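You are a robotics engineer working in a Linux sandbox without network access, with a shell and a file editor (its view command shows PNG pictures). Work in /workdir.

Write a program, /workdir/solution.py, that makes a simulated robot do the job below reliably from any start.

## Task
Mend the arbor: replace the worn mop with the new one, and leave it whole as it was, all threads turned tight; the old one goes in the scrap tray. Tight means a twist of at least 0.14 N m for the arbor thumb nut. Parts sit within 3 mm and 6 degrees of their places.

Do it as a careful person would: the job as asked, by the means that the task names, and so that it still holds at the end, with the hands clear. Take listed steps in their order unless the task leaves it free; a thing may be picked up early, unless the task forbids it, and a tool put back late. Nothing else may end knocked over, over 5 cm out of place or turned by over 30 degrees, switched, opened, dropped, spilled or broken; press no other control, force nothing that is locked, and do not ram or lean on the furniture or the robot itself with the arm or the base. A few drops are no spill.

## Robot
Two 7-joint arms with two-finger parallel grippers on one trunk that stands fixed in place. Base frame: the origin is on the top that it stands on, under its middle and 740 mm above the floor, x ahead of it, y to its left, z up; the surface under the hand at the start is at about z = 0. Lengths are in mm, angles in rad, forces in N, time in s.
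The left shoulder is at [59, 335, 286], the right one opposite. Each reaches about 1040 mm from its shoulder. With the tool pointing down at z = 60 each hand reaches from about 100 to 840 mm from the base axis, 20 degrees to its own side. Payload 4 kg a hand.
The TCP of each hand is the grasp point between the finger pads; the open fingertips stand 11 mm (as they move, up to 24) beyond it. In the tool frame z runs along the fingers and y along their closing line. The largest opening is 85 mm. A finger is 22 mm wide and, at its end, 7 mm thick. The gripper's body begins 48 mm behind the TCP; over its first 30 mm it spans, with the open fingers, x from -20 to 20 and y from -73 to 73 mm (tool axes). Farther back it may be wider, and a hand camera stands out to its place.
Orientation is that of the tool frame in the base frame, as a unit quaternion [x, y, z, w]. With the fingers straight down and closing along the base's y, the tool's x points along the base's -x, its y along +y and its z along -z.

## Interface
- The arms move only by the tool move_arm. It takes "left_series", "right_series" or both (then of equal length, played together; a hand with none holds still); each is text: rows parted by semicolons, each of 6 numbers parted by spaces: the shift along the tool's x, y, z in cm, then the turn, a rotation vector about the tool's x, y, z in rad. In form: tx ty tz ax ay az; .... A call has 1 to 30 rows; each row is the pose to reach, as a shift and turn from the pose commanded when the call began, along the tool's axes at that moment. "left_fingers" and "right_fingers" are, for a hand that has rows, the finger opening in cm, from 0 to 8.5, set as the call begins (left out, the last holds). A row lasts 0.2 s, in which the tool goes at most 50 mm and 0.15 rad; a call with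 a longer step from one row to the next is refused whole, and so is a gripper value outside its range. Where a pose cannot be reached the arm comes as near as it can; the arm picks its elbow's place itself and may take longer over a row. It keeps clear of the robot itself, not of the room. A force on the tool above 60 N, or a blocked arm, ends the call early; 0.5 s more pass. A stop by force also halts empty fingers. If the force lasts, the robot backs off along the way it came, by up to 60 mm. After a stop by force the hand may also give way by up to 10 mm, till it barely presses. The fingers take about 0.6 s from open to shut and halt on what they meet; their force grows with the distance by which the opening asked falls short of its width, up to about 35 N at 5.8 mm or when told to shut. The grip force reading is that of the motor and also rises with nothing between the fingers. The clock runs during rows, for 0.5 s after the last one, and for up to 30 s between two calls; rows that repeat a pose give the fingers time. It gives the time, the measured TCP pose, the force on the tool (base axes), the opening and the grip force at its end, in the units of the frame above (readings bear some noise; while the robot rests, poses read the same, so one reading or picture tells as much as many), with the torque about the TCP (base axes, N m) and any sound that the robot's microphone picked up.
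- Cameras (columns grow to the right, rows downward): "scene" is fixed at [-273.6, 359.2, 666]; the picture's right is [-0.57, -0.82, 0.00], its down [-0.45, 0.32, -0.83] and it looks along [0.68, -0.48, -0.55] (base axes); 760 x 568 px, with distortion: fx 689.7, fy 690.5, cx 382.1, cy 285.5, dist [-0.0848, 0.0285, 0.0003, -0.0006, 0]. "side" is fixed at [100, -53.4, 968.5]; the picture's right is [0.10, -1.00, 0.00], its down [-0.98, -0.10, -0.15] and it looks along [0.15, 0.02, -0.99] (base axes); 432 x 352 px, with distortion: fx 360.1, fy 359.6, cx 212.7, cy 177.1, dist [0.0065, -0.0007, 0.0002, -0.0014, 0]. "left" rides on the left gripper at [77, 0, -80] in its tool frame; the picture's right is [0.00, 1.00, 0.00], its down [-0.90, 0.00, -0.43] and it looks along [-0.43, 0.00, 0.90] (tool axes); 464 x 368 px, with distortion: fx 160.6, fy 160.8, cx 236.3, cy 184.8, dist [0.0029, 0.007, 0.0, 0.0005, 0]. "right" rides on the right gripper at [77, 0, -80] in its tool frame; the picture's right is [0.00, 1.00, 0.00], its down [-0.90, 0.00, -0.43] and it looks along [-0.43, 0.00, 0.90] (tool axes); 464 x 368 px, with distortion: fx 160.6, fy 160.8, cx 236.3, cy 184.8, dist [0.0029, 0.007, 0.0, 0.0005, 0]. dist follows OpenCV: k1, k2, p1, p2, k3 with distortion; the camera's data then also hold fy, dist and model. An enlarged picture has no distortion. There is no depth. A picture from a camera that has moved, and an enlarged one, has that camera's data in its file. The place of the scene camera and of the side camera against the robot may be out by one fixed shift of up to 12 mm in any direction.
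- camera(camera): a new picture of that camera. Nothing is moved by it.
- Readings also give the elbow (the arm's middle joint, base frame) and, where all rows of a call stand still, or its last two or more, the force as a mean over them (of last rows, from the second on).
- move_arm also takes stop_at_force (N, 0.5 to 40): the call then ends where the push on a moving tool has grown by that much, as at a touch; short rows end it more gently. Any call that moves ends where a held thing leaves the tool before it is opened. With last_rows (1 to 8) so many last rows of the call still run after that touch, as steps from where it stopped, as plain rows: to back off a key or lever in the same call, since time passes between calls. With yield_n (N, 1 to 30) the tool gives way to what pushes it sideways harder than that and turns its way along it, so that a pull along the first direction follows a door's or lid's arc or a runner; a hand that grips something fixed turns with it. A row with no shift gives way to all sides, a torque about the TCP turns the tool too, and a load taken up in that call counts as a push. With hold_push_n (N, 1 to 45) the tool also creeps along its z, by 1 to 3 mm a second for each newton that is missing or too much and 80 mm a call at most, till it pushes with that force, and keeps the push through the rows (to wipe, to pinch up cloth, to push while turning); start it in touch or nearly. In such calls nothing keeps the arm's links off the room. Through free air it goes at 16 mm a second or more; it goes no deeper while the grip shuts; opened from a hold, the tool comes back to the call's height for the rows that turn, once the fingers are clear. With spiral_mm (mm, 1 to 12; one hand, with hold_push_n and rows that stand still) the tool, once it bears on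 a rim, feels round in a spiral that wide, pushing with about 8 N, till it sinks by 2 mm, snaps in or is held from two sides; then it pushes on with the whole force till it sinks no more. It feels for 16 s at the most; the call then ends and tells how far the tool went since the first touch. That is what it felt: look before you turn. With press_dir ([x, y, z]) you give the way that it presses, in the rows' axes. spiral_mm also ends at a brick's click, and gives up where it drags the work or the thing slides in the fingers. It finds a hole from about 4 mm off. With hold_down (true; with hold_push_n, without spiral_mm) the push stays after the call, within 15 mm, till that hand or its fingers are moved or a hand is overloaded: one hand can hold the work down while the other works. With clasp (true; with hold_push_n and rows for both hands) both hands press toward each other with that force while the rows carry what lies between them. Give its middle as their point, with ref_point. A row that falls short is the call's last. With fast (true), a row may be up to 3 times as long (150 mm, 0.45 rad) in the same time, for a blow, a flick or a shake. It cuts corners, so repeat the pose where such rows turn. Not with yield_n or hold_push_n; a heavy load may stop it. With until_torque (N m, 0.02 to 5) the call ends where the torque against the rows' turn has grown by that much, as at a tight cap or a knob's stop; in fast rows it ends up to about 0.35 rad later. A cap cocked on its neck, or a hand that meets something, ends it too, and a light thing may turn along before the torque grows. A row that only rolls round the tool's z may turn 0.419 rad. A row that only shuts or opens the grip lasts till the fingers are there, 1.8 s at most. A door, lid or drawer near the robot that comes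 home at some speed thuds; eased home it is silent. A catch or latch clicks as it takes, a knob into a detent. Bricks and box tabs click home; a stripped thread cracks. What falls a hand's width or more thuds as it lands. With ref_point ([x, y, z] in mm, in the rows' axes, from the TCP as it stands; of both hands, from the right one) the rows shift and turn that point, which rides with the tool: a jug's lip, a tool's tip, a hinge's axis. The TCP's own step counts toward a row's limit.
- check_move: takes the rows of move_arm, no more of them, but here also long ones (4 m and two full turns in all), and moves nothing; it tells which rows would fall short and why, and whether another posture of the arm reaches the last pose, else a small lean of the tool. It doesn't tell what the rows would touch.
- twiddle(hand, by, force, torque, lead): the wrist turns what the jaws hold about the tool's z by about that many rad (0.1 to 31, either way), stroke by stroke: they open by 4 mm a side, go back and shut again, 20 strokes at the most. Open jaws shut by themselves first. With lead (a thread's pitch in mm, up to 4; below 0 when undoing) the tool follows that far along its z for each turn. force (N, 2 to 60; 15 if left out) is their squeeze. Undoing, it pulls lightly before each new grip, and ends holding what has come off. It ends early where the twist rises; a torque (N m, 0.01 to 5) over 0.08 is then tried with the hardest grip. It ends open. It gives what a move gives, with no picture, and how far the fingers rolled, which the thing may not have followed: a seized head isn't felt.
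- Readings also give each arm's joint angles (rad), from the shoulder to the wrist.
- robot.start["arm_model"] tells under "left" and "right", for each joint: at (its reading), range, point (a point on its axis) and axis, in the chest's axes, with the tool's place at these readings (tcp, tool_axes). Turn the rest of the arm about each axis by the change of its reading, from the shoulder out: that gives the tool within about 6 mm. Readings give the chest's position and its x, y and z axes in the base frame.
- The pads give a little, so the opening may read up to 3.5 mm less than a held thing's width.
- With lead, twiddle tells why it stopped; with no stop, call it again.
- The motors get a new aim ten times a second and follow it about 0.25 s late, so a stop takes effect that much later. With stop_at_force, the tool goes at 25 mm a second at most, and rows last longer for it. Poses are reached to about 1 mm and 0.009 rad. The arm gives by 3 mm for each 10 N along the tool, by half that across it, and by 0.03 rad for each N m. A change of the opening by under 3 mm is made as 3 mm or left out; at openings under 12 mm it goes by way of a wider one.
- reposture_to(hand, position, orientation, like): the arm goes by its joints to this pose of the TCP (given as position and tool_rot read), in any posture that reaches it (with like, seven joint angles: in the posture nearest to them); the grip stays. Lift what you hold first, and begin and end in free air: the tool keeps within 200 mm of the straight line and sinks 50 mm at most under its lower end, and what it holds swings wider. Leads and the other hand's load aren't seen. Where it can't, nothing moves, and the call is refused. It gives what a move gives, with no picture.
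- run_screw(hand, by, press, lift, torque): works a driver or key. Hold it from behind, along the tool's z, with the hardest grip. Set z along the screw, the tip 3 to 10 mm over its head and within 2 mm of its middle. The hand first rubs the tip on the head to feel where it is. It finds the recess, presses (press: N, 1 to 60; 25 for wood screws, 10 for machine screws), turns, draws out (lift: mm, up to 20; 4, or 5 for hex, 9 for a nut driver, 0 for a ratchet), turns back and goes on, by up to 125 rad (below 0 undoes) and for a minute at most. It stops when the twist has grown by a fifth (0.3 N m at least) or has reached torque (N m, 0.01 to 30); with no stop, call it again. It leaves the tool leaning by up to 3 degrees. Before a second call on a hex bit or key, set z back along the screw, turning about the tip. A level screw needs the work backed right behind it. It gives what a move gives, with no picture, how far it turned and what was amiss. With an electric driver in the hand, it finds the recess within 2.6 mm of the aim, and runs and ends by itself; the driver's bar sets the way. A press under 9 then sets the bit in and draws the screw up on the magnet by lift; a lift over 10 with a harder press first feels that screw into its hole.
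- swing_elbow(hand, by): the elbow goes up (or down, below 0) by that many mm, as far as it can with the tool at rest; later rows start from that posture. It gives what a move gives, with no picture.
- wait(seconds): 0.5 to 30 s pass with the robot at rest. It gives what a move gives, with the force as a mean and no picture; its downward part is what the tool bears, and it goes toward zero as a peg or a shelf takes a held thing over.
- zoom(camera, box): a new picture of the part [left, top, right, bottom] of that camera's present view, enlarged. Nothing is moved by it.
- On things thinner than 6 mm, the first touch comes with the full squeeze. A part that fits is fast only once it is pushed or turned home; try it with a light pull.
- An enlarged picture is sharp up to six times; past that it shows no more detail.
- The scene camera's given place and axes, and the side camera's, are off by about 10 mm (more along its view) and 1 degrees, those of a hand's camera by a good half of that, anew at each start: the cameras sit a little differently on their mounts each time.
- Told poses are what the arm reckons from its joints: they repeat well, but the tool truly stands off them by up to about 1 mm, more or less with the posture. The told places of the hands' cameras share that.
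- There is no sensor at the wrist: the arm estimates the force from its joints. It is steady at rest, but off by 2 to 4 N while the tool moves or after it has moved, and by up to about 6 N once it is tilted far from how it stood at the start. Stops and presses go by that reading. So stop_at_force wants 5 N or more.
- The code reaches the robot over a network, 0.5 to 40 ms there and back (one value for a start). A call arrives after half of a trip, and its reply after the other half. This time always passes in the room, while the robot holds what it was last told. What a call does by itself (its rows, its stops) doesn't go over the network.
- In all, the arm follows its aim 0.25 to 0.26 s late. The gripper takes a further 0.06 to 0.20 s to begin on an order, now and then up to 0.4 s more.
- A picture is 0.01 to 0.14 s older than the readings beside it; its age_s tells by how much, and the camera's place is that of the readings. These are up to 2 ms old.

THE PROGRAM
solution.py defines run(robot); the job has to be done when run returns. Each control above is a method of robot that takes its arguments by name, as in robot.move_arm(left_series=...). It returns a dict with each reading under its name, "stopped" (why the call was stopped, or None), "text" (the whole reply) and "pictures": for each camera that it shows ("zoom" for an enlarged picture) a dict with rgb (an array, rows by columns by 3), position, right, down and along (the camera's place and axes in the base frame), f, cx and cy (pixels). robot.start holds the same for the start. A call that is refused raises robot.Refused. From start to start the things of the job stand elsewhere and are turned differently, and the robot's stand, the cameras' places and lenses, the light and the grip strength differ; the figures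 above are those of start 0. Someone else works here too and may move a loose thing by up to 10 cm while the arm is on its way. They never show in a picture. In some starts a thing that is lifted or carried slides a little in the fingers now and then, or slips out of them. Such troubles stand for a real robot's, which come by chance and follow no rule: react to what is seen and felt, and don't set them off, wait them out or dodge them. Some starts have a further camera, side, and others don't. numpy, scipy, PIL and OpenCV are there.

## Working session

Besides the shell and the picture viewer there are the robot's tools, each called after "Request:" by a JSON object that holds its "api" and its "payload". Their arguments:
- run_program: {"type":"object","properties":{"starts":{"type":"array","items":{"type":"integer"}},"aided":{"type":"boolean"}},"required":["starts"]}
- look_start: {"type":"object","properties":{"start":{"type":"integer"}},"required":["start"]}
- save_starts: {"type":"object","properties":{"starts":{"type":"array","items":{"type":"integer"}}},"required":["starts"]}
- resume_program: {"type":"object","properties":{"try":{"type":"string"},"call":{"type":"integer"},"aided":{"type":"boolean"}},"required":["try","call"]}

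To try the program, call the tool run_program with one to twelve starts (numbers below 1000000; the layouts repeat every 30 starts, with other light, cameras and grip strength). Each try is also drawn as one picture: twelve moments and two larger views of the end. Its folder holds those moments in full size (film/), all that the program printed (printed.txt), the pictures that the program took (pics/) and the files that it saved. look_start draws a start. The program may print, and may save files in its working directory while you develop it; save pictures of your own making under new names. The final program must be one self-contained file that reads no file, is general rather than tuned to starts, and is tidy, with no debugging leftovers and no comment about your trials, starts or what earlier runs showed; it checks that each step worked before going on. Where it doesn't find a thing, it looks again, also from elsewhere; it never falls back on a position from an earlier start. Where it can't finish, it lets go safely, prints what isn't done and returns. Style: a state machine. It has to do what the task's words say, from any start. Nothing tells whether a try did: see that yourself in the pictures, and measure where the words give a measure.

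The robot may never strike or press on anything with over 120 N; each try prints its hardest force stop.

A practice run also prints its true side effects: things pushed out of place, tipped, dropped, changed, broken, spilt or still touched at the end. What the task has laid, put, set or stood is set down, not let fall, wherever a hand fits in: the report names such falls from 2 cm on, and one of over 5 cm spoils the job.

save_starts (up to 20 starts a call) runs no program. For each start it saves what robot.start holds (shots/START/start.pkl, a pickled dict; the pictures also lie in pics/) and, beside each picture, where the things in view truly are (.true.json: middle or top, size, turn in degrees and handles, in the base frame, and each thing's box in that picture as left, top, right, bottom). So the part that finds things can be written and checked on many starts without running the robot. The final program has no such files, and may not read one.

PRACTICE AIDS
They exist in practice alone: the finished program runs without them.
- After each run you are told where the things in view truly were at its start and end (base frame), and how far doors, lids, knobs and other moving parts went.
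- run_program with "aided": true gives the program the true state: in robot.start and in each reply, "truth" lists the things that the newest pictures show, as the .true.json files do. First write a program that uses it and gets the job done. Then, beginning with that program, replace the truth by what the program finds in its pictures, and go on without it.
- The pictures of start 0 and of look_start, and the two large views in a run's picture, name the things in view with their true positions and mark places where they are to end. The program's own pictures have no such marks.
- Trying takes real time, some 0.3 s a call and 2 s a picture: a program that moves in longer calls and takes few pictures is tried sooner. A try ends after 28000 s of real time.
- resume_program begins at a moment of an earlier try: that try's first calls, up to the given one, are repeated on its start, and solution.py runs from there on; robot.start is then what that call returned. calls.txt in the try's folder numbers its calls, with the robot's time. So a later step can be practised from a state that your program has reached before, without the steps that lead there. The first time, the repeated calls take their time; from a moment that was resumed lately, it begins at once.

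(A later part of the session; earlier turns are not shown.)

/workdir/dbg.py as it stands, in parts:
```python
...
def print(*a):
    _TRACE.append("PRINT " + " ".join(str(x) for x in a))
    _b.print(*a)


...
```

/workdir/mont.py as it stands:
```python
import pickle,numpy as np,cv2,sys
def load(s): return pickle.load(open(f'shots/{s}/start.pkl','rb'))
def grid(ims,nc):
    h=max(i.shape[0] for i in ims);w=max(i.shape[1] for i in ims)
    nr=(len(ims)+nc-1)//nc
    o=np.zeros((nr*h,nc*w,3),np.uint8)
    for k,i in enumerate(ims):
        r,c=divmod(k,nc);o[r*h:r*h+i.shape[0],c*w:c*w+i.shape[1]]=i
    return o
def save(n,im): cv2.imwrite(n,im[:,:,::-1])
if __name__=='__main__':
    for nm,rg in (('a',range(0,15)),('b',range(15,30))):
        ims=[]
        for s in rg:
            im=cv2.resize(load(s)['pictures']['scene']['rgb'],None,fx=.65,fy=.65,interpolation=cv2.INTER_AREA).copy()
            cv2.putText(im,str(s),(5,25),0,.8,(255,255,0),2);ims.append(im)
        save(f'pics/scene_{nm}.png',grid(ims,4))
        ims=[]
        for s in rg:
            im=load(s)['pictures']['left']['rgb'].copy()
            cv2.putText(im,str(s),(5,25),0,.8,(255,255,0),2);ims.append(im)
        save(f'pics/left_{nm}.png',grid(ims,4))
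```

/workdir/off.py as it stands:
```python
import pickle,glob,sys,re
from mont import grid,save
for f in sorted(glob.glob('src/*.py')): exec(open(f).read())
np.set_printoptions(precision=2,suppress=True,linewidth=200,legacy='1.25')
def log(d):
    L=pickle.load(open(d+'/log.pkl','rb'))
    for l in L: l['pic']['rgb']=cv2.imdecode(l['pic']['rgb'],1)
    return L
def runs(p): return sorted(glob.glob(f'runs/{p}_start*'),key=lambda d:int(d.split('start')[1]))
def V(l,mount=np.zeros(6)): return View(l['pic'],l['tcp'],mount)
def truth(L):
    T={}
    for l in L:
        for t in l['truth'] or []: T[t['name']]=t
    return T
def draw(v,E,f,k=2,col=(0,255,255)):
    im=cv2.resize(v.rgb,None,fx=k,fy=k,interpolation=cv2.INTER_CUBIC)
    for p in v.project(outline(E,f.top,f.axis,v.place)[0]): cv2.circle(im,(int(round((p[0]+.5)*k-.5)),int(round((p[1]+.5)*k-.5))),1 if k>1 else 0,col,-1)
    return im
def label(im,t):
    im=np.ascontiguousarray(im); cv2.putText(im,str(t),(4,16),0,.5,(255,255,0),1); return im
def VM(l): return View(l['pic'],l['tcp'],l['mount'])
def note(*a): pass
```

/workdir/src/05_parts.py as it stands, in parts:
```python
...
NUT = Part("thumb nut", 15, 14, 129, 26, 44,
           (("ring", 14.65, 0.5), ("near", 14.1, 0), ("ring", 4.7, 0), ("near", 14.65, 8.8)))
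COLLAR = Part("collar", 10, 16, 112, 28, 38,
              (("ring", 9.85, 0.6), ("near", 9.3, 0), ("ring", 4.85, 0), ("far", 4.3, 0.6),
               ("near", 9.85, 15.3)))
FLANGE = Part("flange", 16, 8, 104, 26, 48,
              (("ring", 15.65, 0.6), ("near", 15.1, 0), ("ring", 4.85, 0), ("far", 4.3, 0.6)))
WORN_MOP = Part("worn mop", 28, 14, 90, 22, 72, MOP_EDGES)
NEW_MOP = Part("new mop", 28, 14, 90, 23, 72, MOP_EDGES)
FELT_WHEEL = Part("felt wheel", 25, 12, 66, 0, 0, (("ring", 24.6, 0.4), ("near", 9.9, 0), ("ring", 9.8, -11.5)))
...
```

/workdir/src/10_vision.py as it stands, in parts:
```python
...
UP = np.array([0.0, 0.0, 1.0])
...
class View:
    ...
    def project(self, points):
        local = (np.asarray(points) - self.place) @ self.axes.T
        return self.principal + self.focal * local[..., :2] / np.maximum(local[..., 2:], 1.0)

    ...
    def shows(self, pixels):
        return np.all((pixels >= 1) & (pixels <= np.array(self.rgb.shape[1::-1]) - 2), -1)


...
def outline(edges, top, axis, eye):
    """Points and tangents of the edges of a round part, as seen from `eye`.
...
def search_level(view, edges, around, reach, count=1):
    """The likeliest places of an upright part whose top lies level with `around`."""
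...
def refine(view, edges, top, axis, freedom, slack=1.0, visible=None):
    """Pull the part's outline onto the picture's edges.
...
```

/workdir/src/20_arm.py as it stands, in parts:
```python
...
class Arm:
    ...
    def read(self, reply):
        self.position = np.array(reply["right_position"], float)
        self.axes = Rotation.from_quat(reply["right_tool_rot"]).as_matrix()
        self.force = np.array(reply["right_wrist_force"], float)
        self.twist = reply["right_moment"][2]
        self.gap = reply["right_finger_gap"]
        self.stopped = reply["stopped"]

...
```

```bash
cd /workdir; sed -n '/STATE SCREW_DOWN/,$p' runs/015_start6/trace.txt | cut -c1-230 | grep -v "grip {" | head -60 | sed 's/STOP stopped in/STOP/'
```

```text
STATE SCREW_DOWN thumb nut
  #302 t463.3 move  [246.0, -4.7, 166.0] yaw 35.5 lean 0.2 F [-1.8, -0.3, 3.1] Mz 0.1 gap 29.1 29.1 j7 2.487   [('nut', [248.0, -3.0, 146.0], -157.0, 177)]
  #303 t469.7 roll {'until_torque': 0.15} [246.1, -4.8, 164.3] yaw 70.5 lean 0.3 F [-0.3, -2.7, 0.7] Mz 0.01 gap 29.1 29.0 j7 -2.506   [('nut', [247.0, -3.0, 144.0], -122.0, 176)]
  #304 t470.4 move  [246.1, -4.8, 164.3] yaw 70.5 lean 0.3 F [-0.3, -2.6, 0.8] Mz 0.01 gap 29.1 28.7 j7 -2.506   [('nut', [247.0, -3.0, 144.0], -122.0, 176)]
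  #305 t471.5 move  [246.4, -4.5, 168.6] yaw 70.7 lean 0.1 F [-0.3, 1.3, -2.0] Mz -0.04 gap 29.1 28.8 j7 -2.51   [('nut', [247.0, -2.0, 149.0], -122.0, 177)]
  #307 t478.9 roll  [246.6, -4.4, 168.4] yaw 35.7 lean 0.0 F [-1.8, -0.8, 0.8] Mz 0.07 gap 44.5 0.1 j7 2.512   
  #308 t479.8 move  [246.9, -3.5, 161.8] yaw 35.7 lean 0.1 F [-0.4, 0.1, 0.7] Mz 0.13 gap 44.5 0.0 j7 2.501   [('nut', [247.0, -3.0, 135.0], -122.0, 180)]
  #311 t483.9 move  [246.3, -4.0, 201.8] yaw 35.7 lean 0.0 F [-1.5, -1.8, -2.1] Mz 0.0 gap 44.0 0.0 j7 2.538   
PRINT thumb nut: it does not run down
STATE LOCATE thumb nut
  #312 t484.8 move {'right_fingers': 4.4} [246.0, -4.0, 184.0] yaw 35.7 lean 0.1 F [-1.3, 0.7, -0.6] Mz -0.01 gap 44.0 0.0 j7 2.519   
  #313 picture 57 [186, 174, 285, 252]
    NOTE sight thumb nut [246.75  -3.6  149.37] 0.48 ([245.25  -4.75 139.73] [0. 0. 1.] 0.69) 2.41
PRINT thumb nut: not where it was
STATE FIND_ARBOR thumb nut
  #314 t485.6 move  [247.1, -4.2, 199.7] yaw 35.3 lean 0.3 F [-0.7, -1.6, -0.6] Mz 0.08 gap 44.0 0.1 j7 2.527   
  #315 t487.3 move {'right_fingers': 8.5} [300.2, 29.0, 300.3] yaw -0.3 lean 0.2 F [-0.8, -0.1, -0.8] Mz 0.1 gap 84.8 0.0 j7 2.046   
  #316 t488.2 move {'right_fingers': 8.5} [300.3, 29.8, 300.0] yaw -0.2 lean 0.2 F [-0.9, 0.3, -0.5] Mz 0.11 gap 84.8 0.0 j7 2.046   
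  #317 picture 58 [0, 0, 260, 210]
  #318 picture 59 [204, 0, 464, 210]
  #319 t490.0 move  [247.1, -6.1, 229.8] yaw 35.3 lean 0.1 F [-1.0, -1.9, 1.8] Mz 0.08 gap 84.8 0.0 j7 2.562   
  #320 t490.9 move  [247.1, -6.0, 229.7] yaw 35.3 lean 0.1 F [-0.9, -1.8, 1.9] Mz 0.08 gap 84.8 0.1 j7 2.562   
  #321 picture 60 [164, 130, 307, 243]
    NOTE arbor [246.7   -5.92  30.  ] ([242.8   -6.89 149.37] [0. 0. 1.] 0.61) ([245.43  -4.91 140.52] [0. 0. 1.] 0.76)
STATE LOCATE thumb nut
  #322 t493.5 move {'stop_at_force': 12, 'right_fingers': 4.4} [242.2, -7.2, 185.0] yaw 35.7 lean 0.3 F [-0.7, -0.1, 0.0] Mz 0.12 gap 44.5 0.1 j7 2.525   
  #323 t494.4 move {'right_fingers': 4.4} [242.3, -7.2, 185.4] yaw 35.7 lean 0.2 F [-0.7, -0.2, 0.0] Mz 0.12 gap 44.5 0.1 j7 2.525   
  #324 picture 61 [186, 173, 284, 251]
    NOTE sight thumb nut [242.8   -6.89 149.37] 0.47 ([245.26  -4.97 139.89] [0. 0. 1.] 0.70) 2.31
PRINT thumb nut: not where it was
STATE FIND_ARBOR thumb nut
  #325 t495.2 move  [242.6, -6.5, 200.3] yaw 35.7 lean 0.2 F [-0.7, 0.9, -0.6] Mz 0.02 gap 44.5 0.1 j7 2.538   
  #326 t496.9 move {'right_fingers': 8.5} [299.7, 29.8, 300.4] yaw 0.0 lean 0.2 F [-2.4, -1.0, 0.2] Mz 0.08 gap 85.1 0.0 j7 2.056   
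  #327 t497.8 move {'right_fingers': 8.5} [299.6, 29.7, 300.3] yaw 0.1 lean 0.1 F [-2.4, -1.0, 0.2] Mz 0.08 gap 85.1 0.0 j7 2.056   
  #328 picture 62 [0, 0, 260, 210]
  #329 picture 63 [204, 0, 464, 210]
  #330 t499.6 move  [247.1, -5.4, 229.6] yaw 35.3 lean 0.1 F [-0.6, -1.6, -0.4] Mz 0.01 gap 85.1 0.1 j7 2.567   
  #331 t500.6 move  [247.0, -5.4, 229.7] yaw 35.3 lean 0.1 F [-0.5, -1.6, -0.4] Mz 0.01 gap 85.1 0.0 j7 2.567   
  #332 picture 64 [164, 130, 307, 243]
    NOTE arbor [246.68  -5.95  30.  ] ([242.78  -6.93 149.37] [0. 0. 1.] 0.62) ([245.46  -4.75 140.  ] [ 0. -0.  1.] 0.77)
STATE LOCATE thumb nut
  #333 t503.1 move {'stop_at_force': 12, 'right_fingers': 4.4} [242.6, -6.6, 185.1] yaw 35.7 lean 0.2 F [-0.5, -0.3, -0.3] Mz 0.14 gap 44.0 0.1 j7 2.525   
  #334 t504.0 move {'right_fingers': 4.4} [242.7, -6.5, 185.4] yaw 35.7 lean 0.1 F [-0.5, -0.2, -0.2] Mz 0.14 gap 44.0 0.1 j7 2.525   
  #335 picture 65 [186, 172, 284, 250]
    NOTE sight thumb nut [242.78  -6.93 149.37] 0.45 ([245.37  -4.74 139.86] [0. 0. 1.] 0.70) 2.40
PRINT thumb nut: not where it was
STATE FIND_ARBOR thumb nut
  #336 t504.8 move  [242.4, -6.3, 200.6] yaw 35.7 lean 0.2 F [-0.6, -0.1, -1.7] Mz 0.01 gap 44.0 0.0 j7 2.538   
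  #337 t506.5 move {'right_fingers': 8.5} [299.9, 29.8, 299.7] yaw 0.1 lean 0.1 F [-1.2, -0.3, -2.5] Mz 0.08 gap 85.1 0.0 j7 2.056   
  #338 t507.4 move {'right_fingers': 8.5} [299.8, 29.7, 299.9] yaw 0.2 lean 0.1 F [-1.2, -0.2, -2.4] Mz 0.09 gap 85.1 0.0 j7 2.058   
  #339 picture 66 [0, 0, 260, 210]
  #340 picture 67 [204, 0, 464, 210]
  #341 t509.3 move  [246.5, -6.1, 230.9] yaw 35.3 lean 0.0 F [-1.8, -1.6, 0.8] Mz 0.1 gap 85.1 0.0 j7 2.573   
  #342 t510.2 move  [246.6, -6.2, 229.4] yaw 35.2 lean 0.1 F [-2.2, -0.7, 0.7] Mz 0.11 gap 85.1 0.1 j7 2.571   
  #343 picture 68 [164, 131, 307, 244]
    NOTE arbor [246.69  -5.94  30.  ] ([242.78  -6.92 149.37] [0. 0. 1.] 0.60) ([245.47  -4.79 140.2 ] [0. 0. 1.] 0.76)
STATE LOCATE thumb nut
  #344 t512.6 move {'stop_at_force': 12, 'right_fingers': 4.4} [242.5, -6.7, 184.6] yaw 35.7 lean 0.1 F [-1.5, -1.2, 0.1] Mz 0.13 gap 44.0 0.1 j7 2.529   
  #345 t513.5 move {'right_fingers': 4.4} [242.6, -6.7, 184.9] yaw 35.6 lean 0.0 F [-1.6, -1.2, 0.1] Mz 0.13 gap 44.0 0.0 j7 2.529   
  #346 picture 69 [186, 173, 284, 251]
```

```bash
cd /workdir; for s in 2 5 6; do echo == $s; grep -n -B9 -A1 'slipped' runs/015_start$s/trace.txt | cut -c1-260 | sed 's/Mz [-0-9.]*//; s/j7 [-0-9.]*//' | grep -v -E 'picture|STATE'; grep MOVED runs/015_start$s/trace.txt; done; grep MOVED runs/015_start[01347]/trace.txt
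```

```text
== 2
275-  #214 t354.0 move  [389.2, -5.5, 52.3] yaw 0.2 lean 0.3 F [1.2, -0.9, -1.0]  gap 31.3 41.0    [('fla', [390.0, -6.0, 29.0], -108.0, 0)]
276-MOVED arbor flange [390.0, -6.0, 29.0] -> [392.0, -2.0, 4.0] tilt 0
277-  #215 t355.1 move  [389.3, -5.7, 139.2] yaw 0.1 lean 0.6 F [-0.6, -1.5, -0.3]  gap 0.0 32.9  STOP stopped in row 4 (right hand): the held thing left the tool; the commanded pose is now the measured one  
279-  #216 t356.0 move  [388.9, -5.8, 200.5] yaw 0.2 lean 0.5 F [0.3, -1.3, -1.4]  gap 0.0 32.8    
280-  #217 t357.9 move {'right_fingers': 8.5} [198.9, -67.0, 199.5] yaw 37.6 lean 0.3 F [0.2, -1.2, -0.3]  gap 84.8 0.1    
281-  #218 t358.8 move {'right_fingers': 8.5} [199.2, -66.8, 199.5] yaw 37.4 lean 0.3 F [0.3, -1.0, -0.4]  gap 84.8 0.0    
283-    NOTE sight flange [198.93 -66.81 112.  ] 0.25 ([191.89 -69.59 116.61] [-0. -0.  1.] 0.33) 0.41
284:PRINT flange: it slipped out
MOVED arbor flange [390.0, -6.0, 29.0] -> [392.0, -2.0, 4.0] tilt 0
== 5
109-  #95 t185.7 move {'stop_at_force': 12} [396.4, 16.9, 119.5] yaw -52.6 lean 0.3 F [0.3, -0.4, -0.1]  gap 0.0 23.5    
110-  #96 t189.4 move {'stop_at_force': 12} [395.3, 17.9, 40.0] yaw -52.6 lean 0.3 F [0.2, 0.6, 0.2]  gap 0.0 23.3    
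111-  #97 t190.4 move  [395.5, 18.2, 40.5] yaw -52.6 lean 0.3 F [0.2, 0.6, 0.1]  gap 0.0 23.5    
113-  #98 t191.7 move  [395.7, 17.8, 200.2] yaw -52.6 lean 0.2 F [0.2, 0.1, -1.5]  gap 0.0 24.0    
114-  #99 t194.8 move {'right_fingers': 8.5} [263.6, 16.1, 199.9] yaw 34.7 lean 0.2 F [0.2, -1.1, -0.9]  gap 85.2 0.0    
115-  #100 t195.7 move {'right_fingers': 8.5} [263.9, 16.0, 199.7] yaw 34.6 lean 0.2 F [0.4, -1.0, -1.0]  gap 85.2 0.0    
117-    NOTE sight thumb nut [263.87  16.22 150.5 ] 0.47 ([248.1    7.27 154.98] [ 0. -0.  1.] 0.50) -0.29
118:PRINT thumb nut: it slipped out
--
244-  #191 t328.0 move  [421.8, 178.7, 49.3] yaw 0.0 lean 0.4 F [-0.1, 0.7, -1.7]  gap 55.2 31.5    [('new', [422.0, 179.0, 31.0], 38.0, 0)]
245-MOVED new mop [422.0, 179.0, 31.0] -> [422.0, 180.0, 7.0] tilt 0
246-  #192 t329.8 move  [421.7, 178.7, 178.2] yaw -0.0 lean 0.3 F [-0.7, 0.2, -1.1]  gap 0.0 25.7  STOP stopped in row 7 (right hand): the held thing left the tool; the commanded pose is now the measured one ['heard: thud'] 
248-  #193 t330.6 move  [422.0, 178.5, 199.4] yaw -0.0 lean 0.5 F [0.8, -0.2, -1.2]  gap 0.0 25.6    
249-  #194 t332.5 move {'right_fingers': 8.5} [264.4, 16.4, 200.2] yaw 34.8 lean 0.1 F [-0.1, -1.1, -1.8]  gap 85.2 0.1    
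250-  #195 t333.4 move {'right_fingers': 8.5} [264.6, 16.7, 200.1] yaw 34.7 lean 0.2 F [-0.2, -1.0, -1.8]  gap 85.2 0.0    
252-    NOTE sight new mop [264.09  16.85 104.  ] 0.16 ([259.09  13.6  104.76] [ 0. -0.  1.] 0.29) 1.70
253:PRINT new mop: it slipped out
--
277-    NOTE held new mop [-0.55 -0.22 10.08] ([-0.82 -0.17 24.08] [ 0.02 -0.   -1.  ])
279-  #213 t354.4 move  [421.3, 179.9, 49.3] yaw 0.1 lean 0.2 F [0.6, -0.5, -1.6]  gap 21.1 2.8  STOP stopped in row 4 (right hand): the held thing left the tool; the commanded pose is now the measured one  
280-  #214 t356.3 move  [421.5, 180.0, 201.0] yaw 0.1 lean 0.2 F [0.4, -0.5, -1.9]  gap 0.0 25.9    
282-  #215 t358.2 move {'right_fingers': 8.5} [264.6, 16.4, 200.2] yaw 34.7 lean 0.3 F [1.3, -0.3, -0.2]  gap 85.2 0.1    
283-  #216 t359.1 move {'right_fingers': 8.5} [263.7, 17.3, 200.5] yaw 34.7 lean 0.1 F [1.2, -0.2, -0.4]  gap 85.2 0.0    
285-    NOTE sight new mop [264.09  16.85 104.  ] 0.16 ([258.91  13.66 104.71] [ 0. -0.  1.] 0.29) 1.70
286:PRINT new mop: it slipped out
--
444-  #321 t492.0 move  [396.3, 18.8, 55.8] yaw -52.6 lean 0.0 F [-0.5, 0.7, -2.1]  gap 29.5 31.6    [('nut', [398.0, 17.0, 32.0], -13.0, 0)]
445-MOVED arbor thumb nut [398.0, 17.0, 32.0] -> [398.0, 18.0, 7.0] tilt 0
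446-  #322 t493.3 move  [395.9, 19.0, 151.8] yaw -52.6 lean 0.2 F [0.9, 0.1, -1.3]  gap 0.0 25.6  STOP stopped in row 5 (right hand): the held thing left the tool; the commanded pose is now the measured one  
448-  #323 t494.2 move  [396.1, 18.6, 200.5] yaw -52.6 lean 0.1 F [0.3, -0.8, -1.4]  gap 0.0 25.8    
449-  #324 t497.3 move {'right_fingers': 8.5} [264.4, 17.1, 200.7] yaw 35.0 lean 0.3 F [0.4, -0.7, -1.0]  gap 85.2 0.0    
450-  #325 t498.3 move {'right_fingers': 8.5} [264.5, 17.2, 200.8] yaw 34.9 lean 0.1 F [0.3, -0.7, -1.1]  gap 85.2 0.0    
452-    NOTE sight thumb nut [264.45  17.21 150.5 ] 0.35 ([248.77   5.58 157.07] [0. 0. 1.] 0.38) -0.23
453:PRINT thumb nut: it slipped out
MOVED arbor thumb nut [265.0, 16.0, 181.0] -> [398.0, 16.0, 7.0] tilt 0
MOVED new mop [422.0, 179.0, 31.0] -> [422.0, 180.0, 7.0] tilt 0
MOVED arbor thumb nut [398.0, 17.0, 32.0] -> [398.0, 18.0, 7.0] tilt 0
== 6
360-  #270 t426.4 move  [371.4, -10.2, 55.4] yaw -60.4 lean 0.2 F [0.1, -0.1, -1.6]  gap 28.8 28.5    [('nut', [373.0, -12.0, 32.0], -75.0, 0)]
361-MOVED arbor thumb nut [373.0, -12.0, 32.0] -> [415.0, -49.0, 7.0] tilt 180
362-  #271 t427.8 move  [370.9, -10.3, 157.8] yaw -60.3 lean 0.1 F [0.4, 0.0, -0.4]  gap 0.0 23.8  STOP stopped in row 5 (right hand): the held thing left the tool; the commanded pose is now the measured one  
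364-  #272 t428.6 move  [371.1, -11.1, 200.7] yaw -60.3 lean 0.2 F [-1.1, -0.3, -0.6]  gap 0.0 23.5    
365-  #273 t432.0 move {'right_fingers': 8.5} [246.9, -3.7, 199.9] yaw 35.4 lean 0.2 F [-1.1, -1.1, -0.6]  gap 85.1 0.1    
366-  #274 t432.9 move {'right_fingers': 8.5} [247.0, -3.6, 199.7] yaw 35.4 lean 0.2 F [-1.1, -1.0, -0.4]  gap 85.1 0.1    
368-    NOTE sight thumb nut [246.68  -3.82 150.5 ] 0.40 ([235.02 -13.93 149.95] [0. 0. 1.] 0.39) -0.13
369:PRINT thumb nut: it slipped out
MOVED arbor thumb nut [373.0, -12.0, 32.0] -> [415.0, -49.0, 7.0] tilt 180
```

```bash
cd /workdir; f(){ sed -n "/STATE FIT_ON $2/,\$p" runs/015_start$1/trace.txt | head -$3 | grep -v picture | cut -c1-270 | sed 's/j7 [-0-9.]*//; s/stopped in row/row/; s/(right hand).*command[a-z ]*//'; }; f 0 thumb 20; echo; f 3 collar 20; echo; f 4 thumb 70
```

```text
STATE FIT_ON thumb nut
  #272 t437.2 move  [228.9, 33.2, 199.5] yaw 42.3 lean 0.1 F [-2.2, 0.4, 0.5] Mz -0.02 gap 29.6 35.4    [('nut', [231.0, 35.0, 176.0], 50.0, 0)]
  #273 t438.1 move  [228.9, 33.3, 194.6] yaw 42.3 lean 0.1 F [-0.8, 0.7, 1.9] Mz 0.1 gap 29.6 34.3    [('nut', [231.0, 36.0, 172.0], 50.0, 0)]
    NOTE sight collar [202.87   9.65 128.  ] 0.70 ([202.66   9.56 129.68] [-0. -0.  1.] 0.75) 0.03
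    NOTE tip [203.03   9.82 140.  ] ([203.18   9.51 140.  ] [ 0. -0.  1.] 0.78)
    NOTE sight thumb nut [228.89  33.32 182.6 ] 0.56 ([229.39  33.79 179.83] [ 0.01 -0.01  1.  ] 0.70) 2.32
    NOTE held thumb nut [-0.71  0.   14.77] ([-0.73  0.16 28.76] [ 0.   -0.01 -1.  ])
  #277 t439.1 move  [203.5, 8.6, 184.6] yaw 42.3 lean 0.3 F [-0.2, -0.2, 0.8] Mz -0.21 gap 29.6 34.6    [('nut', [206.0, 11.0, 161.0], 50.0, 0)]
  #278 t440.6 move  [203.2, 8.7, 172.7] yaw 42.3 lean 0.1 F [-1.7, -0.5, 0.9] Mz 0.14 gap 29.6 35.0    [('nut', [205.0, 11.0, 150.0], 50.0, 0)]
  #279 t442.4 move {'stop_at_force': 6} [203.4, 8.6, 170.4] yaw 42.3 lean 0.1 F [-2.8, 0.3, 1.3] Mz 0.11 gap 29.6 34.6  STOP row 6 [('nut', [205.0, 11.0, 147
    NOTE entered -1.64
    NOTE seated 5.14
  #280 t443.3 move {'stop_at_force': 12} [203.0, 8.6, 177.0] yaw 42.3 lean 0.1 F [-1.3, 1.1, -1.6] Mz -0.11 gap 29.6 34.2    [('nut', [205.0, 11.0, 154.0], 50.0, 0)]
PRINT thumb nut: it caught on the spindle
  #281 t444.1 move  [202.9, 8.2, 199.7] yaw 42.2 lean 0.1 F [-1.0, -0.5, -1.1] Mz -0.32 gap 29.6 35.2    [('nut', [205.0, 11.0, 177.0], 50.0, 0)]
  #282 t445.0 move  [229.1, 32.8, 200.1] yaw 42.3 lean 0.1 F [-2.3, -0.1, -0.3] Mz -0.05 gap 29.6 34.6    [('nut', [231.0, 35.0, 177.0], 50.0, 0)]
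  #283 t445.9 move  [228.6, 33.7, 194.9] yaw 42.3 lean 0.1 F [-1.6, 0.3, 0.4] Mz 0.03 gap 29.6 35.0    [('nut', [231.0, 36.0, 172.0], 50.0, 0)]

STATE FIT_ON collar
  #241 t400.9 move  [201.1, 102.0, 200.0] yaw 48.9 lean 0.1 F [-1.0, 0.0, -0.3] Mz -0.06 gap 18.7 35.5    [('col', [202.0, 103.0, 178.0], -105.0, 0)]
  #242 t401.8 move  [200.6, 101.5, 195.3] yaw 48.8 lean 0.1 F [-0.6, 0.3, 0.2] Mz 0.07 gap 18.7 36.1    [('col', [201.0, 102.0, 173.0], -105.0, 0)]
    NOTE sight flange [177.85  75.55 112.  ] 0.45 ([177.69  75.52 113.72] [ 0. -0.  1.] 0.65) -0.11
    NOTE tip [178.06  75.87 140.  ] ([178.23  76.07 140.  ] [ 0. -0.  1.] 0.74)
    NOTE sight collar [200.59 101.52 183.3 ] 0.53 ([200.76 101.73 181.23] [-0.   -0.01  1.  ] 0.66) 0.00
    NOTE held collar [-0.27  0.02 14.07] ([-0.39  0.01 30.07] [ 0.01  0.   -1.  ])
  #246 t402.7 move  [177.6, 75.8, 185.7] yaw 48.8 lean 0.3 F [0.6, 0.5, -0.2] Mz -0.01 gap 18.7 35.6    [('col', [178.0, 77.0, 163.0], -105.0, 0)]
  #247 t404.3 move  [177.8, 76.0, 174.1] yaw 48.8 lean 0.1 F [-1.5, 0.6, 0.4] Mz 0.09 gap 18.7 35.4    [('col', [179.0, 77.0, 152.0], -105.0, 0)]
  #248 t406.4 move {'stop_at_force': 6} [177.7, 76.0, 169.7] yaw 48.8 lean 0.1 F [-1.1, 0.0, 0.8] Mz 0.06 gap 18.7 35.8  STOP row 8 [('col', [179.0, 77.0, 1
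    NOTE entered 0.37
    NOTE seated 27.63
  #249 t407.5 move {'stop_at_force': 12} [177.7, 75.9, 178.3] yaw 48.8 lean 0.1 F [-0.9, 0.2, -0.9] Mz -0.31 gap 18.7 35.6    [('col', [178.0, 77.0, 156.0], -105.0, 0)]
PRINT collar: it caught on the spindle
  #250 t408.3 move  [177.7, 75.7, 200.2] yaw 48.8 lean 0.1 F [-0.3, -0.7, -1.2] Mz -0.18 gap 18.7 35.5    [('col', [178.0, 77.0, 178.0], -105.0, 0)]
  #251 t409.2 move  [201.6, 102.3, 200.3] yaw 48.8 lean 0.1 F [-1.5, -0.9, 0.2] Mz -0.07 gap 18.7 35.6    [('col', [202.0, 103.0, 178.0], -105.0, 0)]
  #252 t410.1 move  [200.8, 101.8, 195.7] yaw 48.8 lean 0.1 F [-1.2, 0.5, 0.5] Mz -0.04 gap 18.7 35.4    [('col', [202.0, 103.0, 173.0], -105.0, 0)]

STATE FIT_ON thumb nut
  #280 t454.6 move  [245.9, 85.7, 200.4] yaw 42.8 lean 0.1 F [1.1, -1.0, 0.4] Mz -0.14 gap 29.2 36.2    [('nut', [248.0, 87.0, 178.0], 26.0, 0)]
  #281 t455.4 move  [245.1, 85.8, 194.8] yaw 42.8 lean 0.1 F [0.6, -0.5, -0.7] Mz -0.12 gap 29.2 36.4    [('nut', [247.0, 87.0, 172.0], 26.0, 0)]
    NOTE sight collar [219.39  62.08 128.  ] 0.72 ([219.17  61.66 129.56] [-0. -0.  1.] 0.73) -0.14
    NOTE tip [219.55  62.01 140.  ] ([219.66  61.62 140.  ] [-0. -0.  1.] 0.74)
    NOTE sight thumb nut [245.08  85.79 182.8 ] 0.56 ([246.04  86.81 179.86] [-0.  0.  1.] 0.67) 2.11
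    NOTE held thumb nut [-1.38  0.09 14.94] ([-1.39  0.06 28.94] [ 0.  0. -1.])
  #285 t456.3 move  [218.2, 61.0, 185.2] yaw 43.3 lean 0.5 F [0.6, -1.2, -0.7] Mz -0.1 gap 29.2 35.7    [('nut', [220.0, 62.0, 162.0], 26.0, 0)]
  #286 t457.8 move  [218.5, 60.4, 173.3] yaw 43.2 lean 0.2 F [0.4, -1.2, -0.9] Mz -0.01 gap 29.2 35.8    [('nut', [220.0, 62.0, 151.0], 26.0, 0)]
  #287 t460.6 move {'stop_at_force': 6} [218.0, 59.8, 165.9] yaw 43.2 lean 0.1 F [-1.5, -1.8, 0.5] Mz 0.01 gap 29.2 36.2  STOP row 11 [('nut', [220.0, 61.0, 
    NOTE entered 3.04
    NOTE seated 0.46
STATE SCREW_DOWN thumb nut
  #288 t461.3 move  [218.0, 59.8, 165.9] yaw 43.2 lean 0.1 F [-1.8, -2.5, 2.6] Mz 0.0 gap 29.2 35.9    [('nut', [220.0, 61.0, 143.0], 26.0, 0)]
  #289 t467.6 roll {'until_torque': 0.15} [220.7, 60.5, 164.9] yaw 159.5 lean 0.4 F [1.5, -1.2, -1.0] Mz 0.08 gap 29.2 35.6  STOP row 24 [('nut', [220.0, 61
STATE TIGHTEN thumb nut
  #290 t468.7 roll  [220.7, 60.5, 164.9] yaw 159.5 lean 0.4 F [1.4, -1.5, -1.0] Mz 0.06 gap 29.2 35.7    [('nut', [220.0, 61.0, 142.0], 143.0, 0)]
  #291 t469.8 roll  [220.7, 60.5, 164.9] yaw 159.5 lean 0.4 F [1.3, -1.5, -1.1] Mz 0.07 gap 29.2 35.6    [('nut', [220.0, 61.0, 142.0], 143.0, 0)]
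  #292 t470.9 roll  [220.7, 60.5, 164.9] yaw 159.5 lean 0.4 F [1.3, -1.7, -1.0] Mz 0.07 gap 29.2 35.8    [('nut', [220.0, 61.0, 142.0], 143.0, 0)]
  #293 t471.8 grip {'right_fingers': 4.4} [220.7, 60.6, 164.9] yaw 159.5 lean 0.4 F [1.4, -1.6, -1.1] Mz 0.07 gap 44.3 0.0    [('nut', [220.0, 61.0, 142.0], 143.0, 0)]
  #294 t474.9 roll  [221.0, 60.8, 165.4] yaw -71.6 lean 0.5 F [0.5, -0.2, -1.0] Mz -0.02 gap 44.3 0.0    [('nut', [220.0, 61.0, 142.0], 143.0, 0)]
  #295 t475.8 move  [221.2, 61.9, 161.7] yaw -71.7 lean 0.5 F [1.5, -0.2, -0.8] Mz -0.05 gap 44.3 0.1    [('nut', [220.0, 61.0, 142.0], 143.0, 0)]
  #296 t476.7 grip {'right_fingers': 0.0} [219.3, 61.4, 161.7] yaw -71.6 lean 0.4 F [-2.5, -2.1, 0.7] Mz -0.06 gap 29.5 36.0    [('nut', [220.0, 61.0, 142.0], 143.0, 0)]
  #297 t477.8 roll  [219.3, 61.3, 161.6] yaw -73.7 lean 0.2 F [-1.6, -1.2, 1.2] Mz -0.05 gap 29.5 36.0    [('nut', [220.0, 61.0, 142.0], 141.0, 0)]
  #298 t478.9 roll  [219.2, 61.4, 161.6] yaw -75.9 lean 0.2 F [-1.6, -1.2, 1.4] Mz -0.02 gap 29.5 35.9    [('nut', [220.0, 61.0, 142.0], 139.0, 0)]
  #299 t480.0 roll  [219.2, 61.3, 161.6] yaw -78.1 lean 0.2 F [-2.1, -2.4, 1.0] Mz -0.03 gap 29.5 34.7    [('nut', [220.0, 61.0, 142.0], 137.0, 0)]
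  #300 t481.1 roll  [219.3, 61.4, 161.6] yaw -80.8 lean 0.2 F [-2.5, -2.4, 1.6] Mz -0.03 gap 29.5 36.0    [('nut', [220.0, 61.0, 142.0], 135.0, 0)]
  #301 t482.2 roll  [219.2, 61.4, 161.6] yaw -82.9 lean 0.3 F [-2.2, -2.5, 0.9] Mz -0.04 gap 29.5 35.4    [('nut', [220.0, 61.0, 142.0], 133.0, 0)]
  #302 t483.3 roll  [219.3, 61.4, 161.6] yaw -85.1 lean 0.3 F [-1.8, -2.4, 1.2] Mz -0.02 gap 29.5 36.3    [('nut', [220.0, 61.0, 142.0], 130.0, 0)]
  #303 t484.4 roll  [219.3, 61.3, 161.6] yaw -87.2 lean 0.2 F [-2.7, -2.1, 0.9] Mz -0.05 gap 29.5 35.4    [('nut', [220.0, 61.0, 142.0], 128.0, 0)]
  #304 t485.5 roll  [219.3, 61.3, 161.5] yaw -89.7 lean 0.2 F [-2.4, -2.0, 1.0] Mz 0.01 gap 29.5 36.1    [('nut', [220.0, 61.0, 142.0], 126.0, 0)]
  #305 t486.6 roll  [219.3, 61.4, 161.5] yaw -91.8 lean 0.2 F [-2.5, -2.4, 0.4] Mz 0.02 gap 29.5 36.5    [('nut', [220.0, 61.0, 142.0], 124.0, 0)]
  #306 t487.7 roll  [219.3, 61.3, 161.5] yaw -94.0 lean 0.1 F [-2.2, -2.4, 0.0] Mz -0.03 gap 29.5 35.3    [('nut', [220.0, 61.0, 142.0], 122.0, 0)]
  #307 t488.8 roll  [219.3, 61.3, 161.5] yaw -96.5 lean 0.3 F [-3.3, -2.9, 0.1] Mz -0.09 gap 29.5 35.7    [('nut', [220.0, 61.0, 142.0], 119.0, 0)]
  #308 t489.9 roll  [219.3, 61.3, 161.5] yaw -98.8 lean 0.1 F [-3.5, -3.5, -0.7] Mz -0.14 gap 29.5 36.4    [('nut', [220.0, 61.0, 142.0], 117.0, 0)]
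  #309 t491.0 roll  [219.4, 61.3, 161.5] yaw -101.2 lean 0.3 F [-3.0, -2.9, -1.8] Mz -0.11 gap 29.5 36.0    [('nut', [220.0, 61.0, 142.0], 115.0, 0)]
  #310 t492.1 roll  [219.4, 61.3, 161.5] yaw -103.4 lean 0.3 F [-3.1, -2.4, -2.0] Mz -0.09 gap 29.5 36.1    [('nut', [220.0, 61.0, 142.0], 113.0, 0)]
  #311 t493.0 grip {'right_fingers': 4.4} [220.5, 62.0, 161.8] yaw -103.5 lean 0.4 F [0.8, -0.6, -1.7] Mz -0.13 gap 43.6 0.1    [('nut', [220.0, 61.0, 142.0], 113.0, 0)]
  #312 t494.3 move  [221.0, 62.5, 202.1] yaw -103.4 lean 0.3 F [0.6, 0.5, 0.2] Mz -0.02 gap 43.6 0.0    
STATE CHECK_SEAT thumb nut
  #313 t498.8 move  [220.1, 62.0, 200.4] yaw 43.0 lean 0.2 F [1.5, 0.7, -1.4] Mz -0.07 gap 43.6 0.1    
  #314 t499.8 move  [220.3, 62.5, 185.0] yaw 42.9 lean 0.1 F [0.2, 0.1, -1.7] Mz -0.04 gap 43.6 0.1    
    NOTE sight thumb nut [219.55  62.01 143.  ] 0.46 ([217.98  60.33 151.54] [0. 0. 1.] 0.78) 2.23
PRINT not done ['felt wheel', 'new mop', 'flange', 'collar', 'thumb nut']
```

```bash
cd /workdir; cat > ds.py <<'E'
from off import *
NAMES={'thumb nut':('arbor thumb nut',NUT),'collar':('arbor collar',COLLAR),'flange':('arbor flange',FLANGE),'worn mop':('worn mop',WORN_MOP),'new mop':('new mop',NEW_MOP),'felt wheel':('felt wheel',FELT_WHEEL)}
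def dataset(pat):
    D=[]
    for d in runs(pat):
        L=log(d); tr=open(d+'/trace.txt').read().split('\n')
        for i,ln in enumerate(tr):
            m=re.match(r'  #\d+ picture (\d+)',ln)
            if not m or i+1>=len(tr): continue
            n=re.match(r'    NOTE sight ([a-z ]+) \[',tr[i+1])
            if not n: continue
            l=L[int(m[1])]; tn,part=NAMES[n[1]]
            ts=[t for t in l['truth'] or [] if t['name']==tn and abs(t['centre'][2]-62)>1.5]
            if not ts: continue
            t=ts[0]; c=np.array(t['centre'])
            v=VM(l)
            if not v.shows(v.project(c)): continue
            held='sight_held' in l['who']
            kind=('held' if l['state'][0]=='FIT_ON' else 'grasp' if c[2]<40 else 'graspA') if held else 'table' if c[2]<40 else 'arborH' if l['state'][0]=='FIT_ON' else 'arbor'
            D.append(dict(run=d,k=int(m[1]),part=part,view=v,c=c,tilt=t['tilt'],kind=kind,l=l))
    return D
E
cat > t11.py <<'E'
from ds import *
from scipy.signal import find_peaks
D=[e for e in dataset('015') if e['tilt']<1]
def resp(v,edge,f):
    pts,tg=outline([edge],f.top,f.axis,v.place); px=v.project(pts); al=v.project(pts+.05*tg)-px; n=al[:,::-1]*[1,-1]/np.hypot(*al.T)[:,None]
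    if not hasattr(v,'im'): v.im=cv2.GaussianBlur(np.log(v.rgb.astype(np.float32)+12),(0,0),.6)
    g=lambda p:cv2.remap(v.im,p[None].astype(np.float32),None,cv2.INTER_LINEAR)[0]
    return np.linalg.norm(g(px+.5*n)-g(px-.5*n),axis=1).mean()
for part in (NUT,COLLAR,FLANGE,WORN_MOP,NEW_MOP,FELT_WHEEL):
  for kind in ('table','arbor','arborH','grasp','graspA','held'):
    E=[e for e in D if e['part'] is part and e['kind']==kind and not (part is NUT and kind.startswith('arbor') and e['c'][2]!=136)]
    if not E: continue
    dz=[];sc=[]
    for e in E:
        top=e['c']+[0,0,part.height/2]; v=e['view']
        g=search_level(v,part.edges,top,4)[0]
        e['f']=refine(v,part.edges,g.top,UP,(3,3,0,0)); f=refine(v,part.edges,g.top,UP,(8,8,10,0),1.2); dz.append(f.top[2]-top[2]); sc.append(f.score)
    print(part.name,kind,len(E),'dz %.2f +- %.2f'%(np.mean(dz),np.std(dz)),'score %.2f min %.2f'%(np.mean(sc),min(sc)))
    if kind in('table','grasp') and part in (NUT,COLLAR,FLANGE,NEW_MOP):
      for k in('near','far'):
        rs=np.arange(3,part.radius+1.5,.05); y=np.mean([[resp(e['view'],(k,r,0),e['f']) for r in rs] for e in E[:10]],0); pk=find_peaks(y,prominence=.012)[0]
        print('      ',k,[(round(rs[i],2),round(float(y[i]),2)) for i in pk])
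E
python t11.py
```

```text
thumb nut table 19 dz 3.56 +- 0.37 score 0.78 min 0.74
       near [(4.35, 0.5), (8.3, 0.06), (9.4, 0.05), (10.7, 0.05), (14.15, 0.29), (14.9, 0.45)]
       far [(4.35, 0.89), (5.25, 0.4), (7.1, 0.12), (14.95, 0.34)]
thumb nut arbor 8 dz 2.40 +- 0.26 score 0.79 min 0.75
thumb nut grasp 8 dz 1.42 +- 0.34 score 0.71 min 0.66
       near [(4.45, 0.48), (14.15, 0.4), (15.0, 0.4)]
       far [(4.2, 0.64), (5.15, 0.27), (14.8, 0.37)]
thumb nut graspA 8 dz 1.07 +- 0.14 score 0.70 min 0.65
thumb nut held 13 dz 0.86 +- 0.25 score 0.67 min 0.64
collar table 16 dz 1.86 +- 0.18 score 0.86 min 0.82
       near [(4.9, 0.37), (9.4, 0.22), (10.2, 0.37)]
       far [(4.2, 0.56), (5.0, 0.27), (9.7, 0.66)]
collar arbor 15 dz 1.25 +- 0.19 score 0.73 min 0.70
collar arborH 16 dz 1.78 +- 0.21 score 0.74 min 0.70
collar grasp 8 dz 1.20 +- 0.11 score 0.64 min 0.53
       near [(4.7, 0.2), (9.4, 0.31), (10.35, 0.28)]
       far [(4.05, 0.19), (4.95, 0.18), (9.5, 0.54)]
collar graspA 8 dz 0.34 +- 0.15 score 0.49 min 0.38
collar held 13 dz 0.67 +- 0.30 score 0.63 min 0.54
flange table 18 dz 2.13 +- 0.20 score 0.90 min 0.88
       near [(3.55, 0.09), (4.75, 0.93), (15.25, 0.37), (16.05, 0.8)]
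       far [(4.25, 1.1), (5.15, 0.33), (15.6, 0.56)]
flange arbor 16 dz 2.46 +- 1.10 score 0.70 min 0.59
flange arborH 15 dz 2.12 +- 0.42 score 0.66 min 0.59
flange grasp 9 dz 1.22 +- 0.19 score 0.84 min 0.82
       near [(4.8, 1.03), (15.4, 0.63), (16.2, 0.62)]
       far [(4.05, 0.61), (4.95, 0.49), (15.55, 0.85)]
flange graspA 8 dz 1.16 +- 0.34 score 0.66 min 0.64
flange held 7 dz 1.54 +- 0.34 score 0.76 min 0.70
worn mop table 8 dz 1.51 +- 0.33 score 0.72 min 0.62
worn mop arbor 8 dz 1.13 +- 0.36 score 0.74 min 0.70
worn mop graspA 4 dz 0.38 +- 0.23 score 0.60 min 0.56
new mop table 12 dz 1.81 +- 0.28 score 0.76 min 0.74
       near [(4.3, 1.0), (5.3, 0.25), (9.95, 0.64), (14.7, 0.29), (15.2, 0.29), (19.7, 0.29), (20.15, 0.29), (21.9, 0.04), (28.2, 0.2)]
       far [(4.25, 0.48), (4.75, 0.45), (9.3, 0.25), (9.95, 0.63), (14.6, 0.28), (15.15, 0.26), (19.55, 0.27), (20.1, 0.27), (21.85, 0.03), (27.15, 0.61)]
new mop arbor 8 dz 3.06 +- 0.36 score 0.61 min 0.56
new mop arborH 8 dz 2.99 +- 0.26 score 0.66 min 0.59
new mop grasp 6 dz 0.59 +- 0.14 score 0.79 min 0.76
       near [(4.4, 0.74), (5.3, 0.23), (9.9, 0.67), (14.65, 0.29), (15.2, 0.28), (19.65, 0.29), (20.15, 0.29), (21.9, 0.04), (27.15, 0.15), (28.35, 0.21)]
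       far [(4.15, 0.37), (4.75, 0.47), (9.95, 0.62), (14.55, 0.31), (15.15, 0.28), (19.5, 0.31), (20.1, 0.3), (21.8, 0.07), (26.95, 0.56)]
new mop held 5 dz 0.75 +- 0.27 score 0.75 min 0.73
felt wheel arborH 8 dz 2.92 +- 0.38 score 0.64 min 0.60
```

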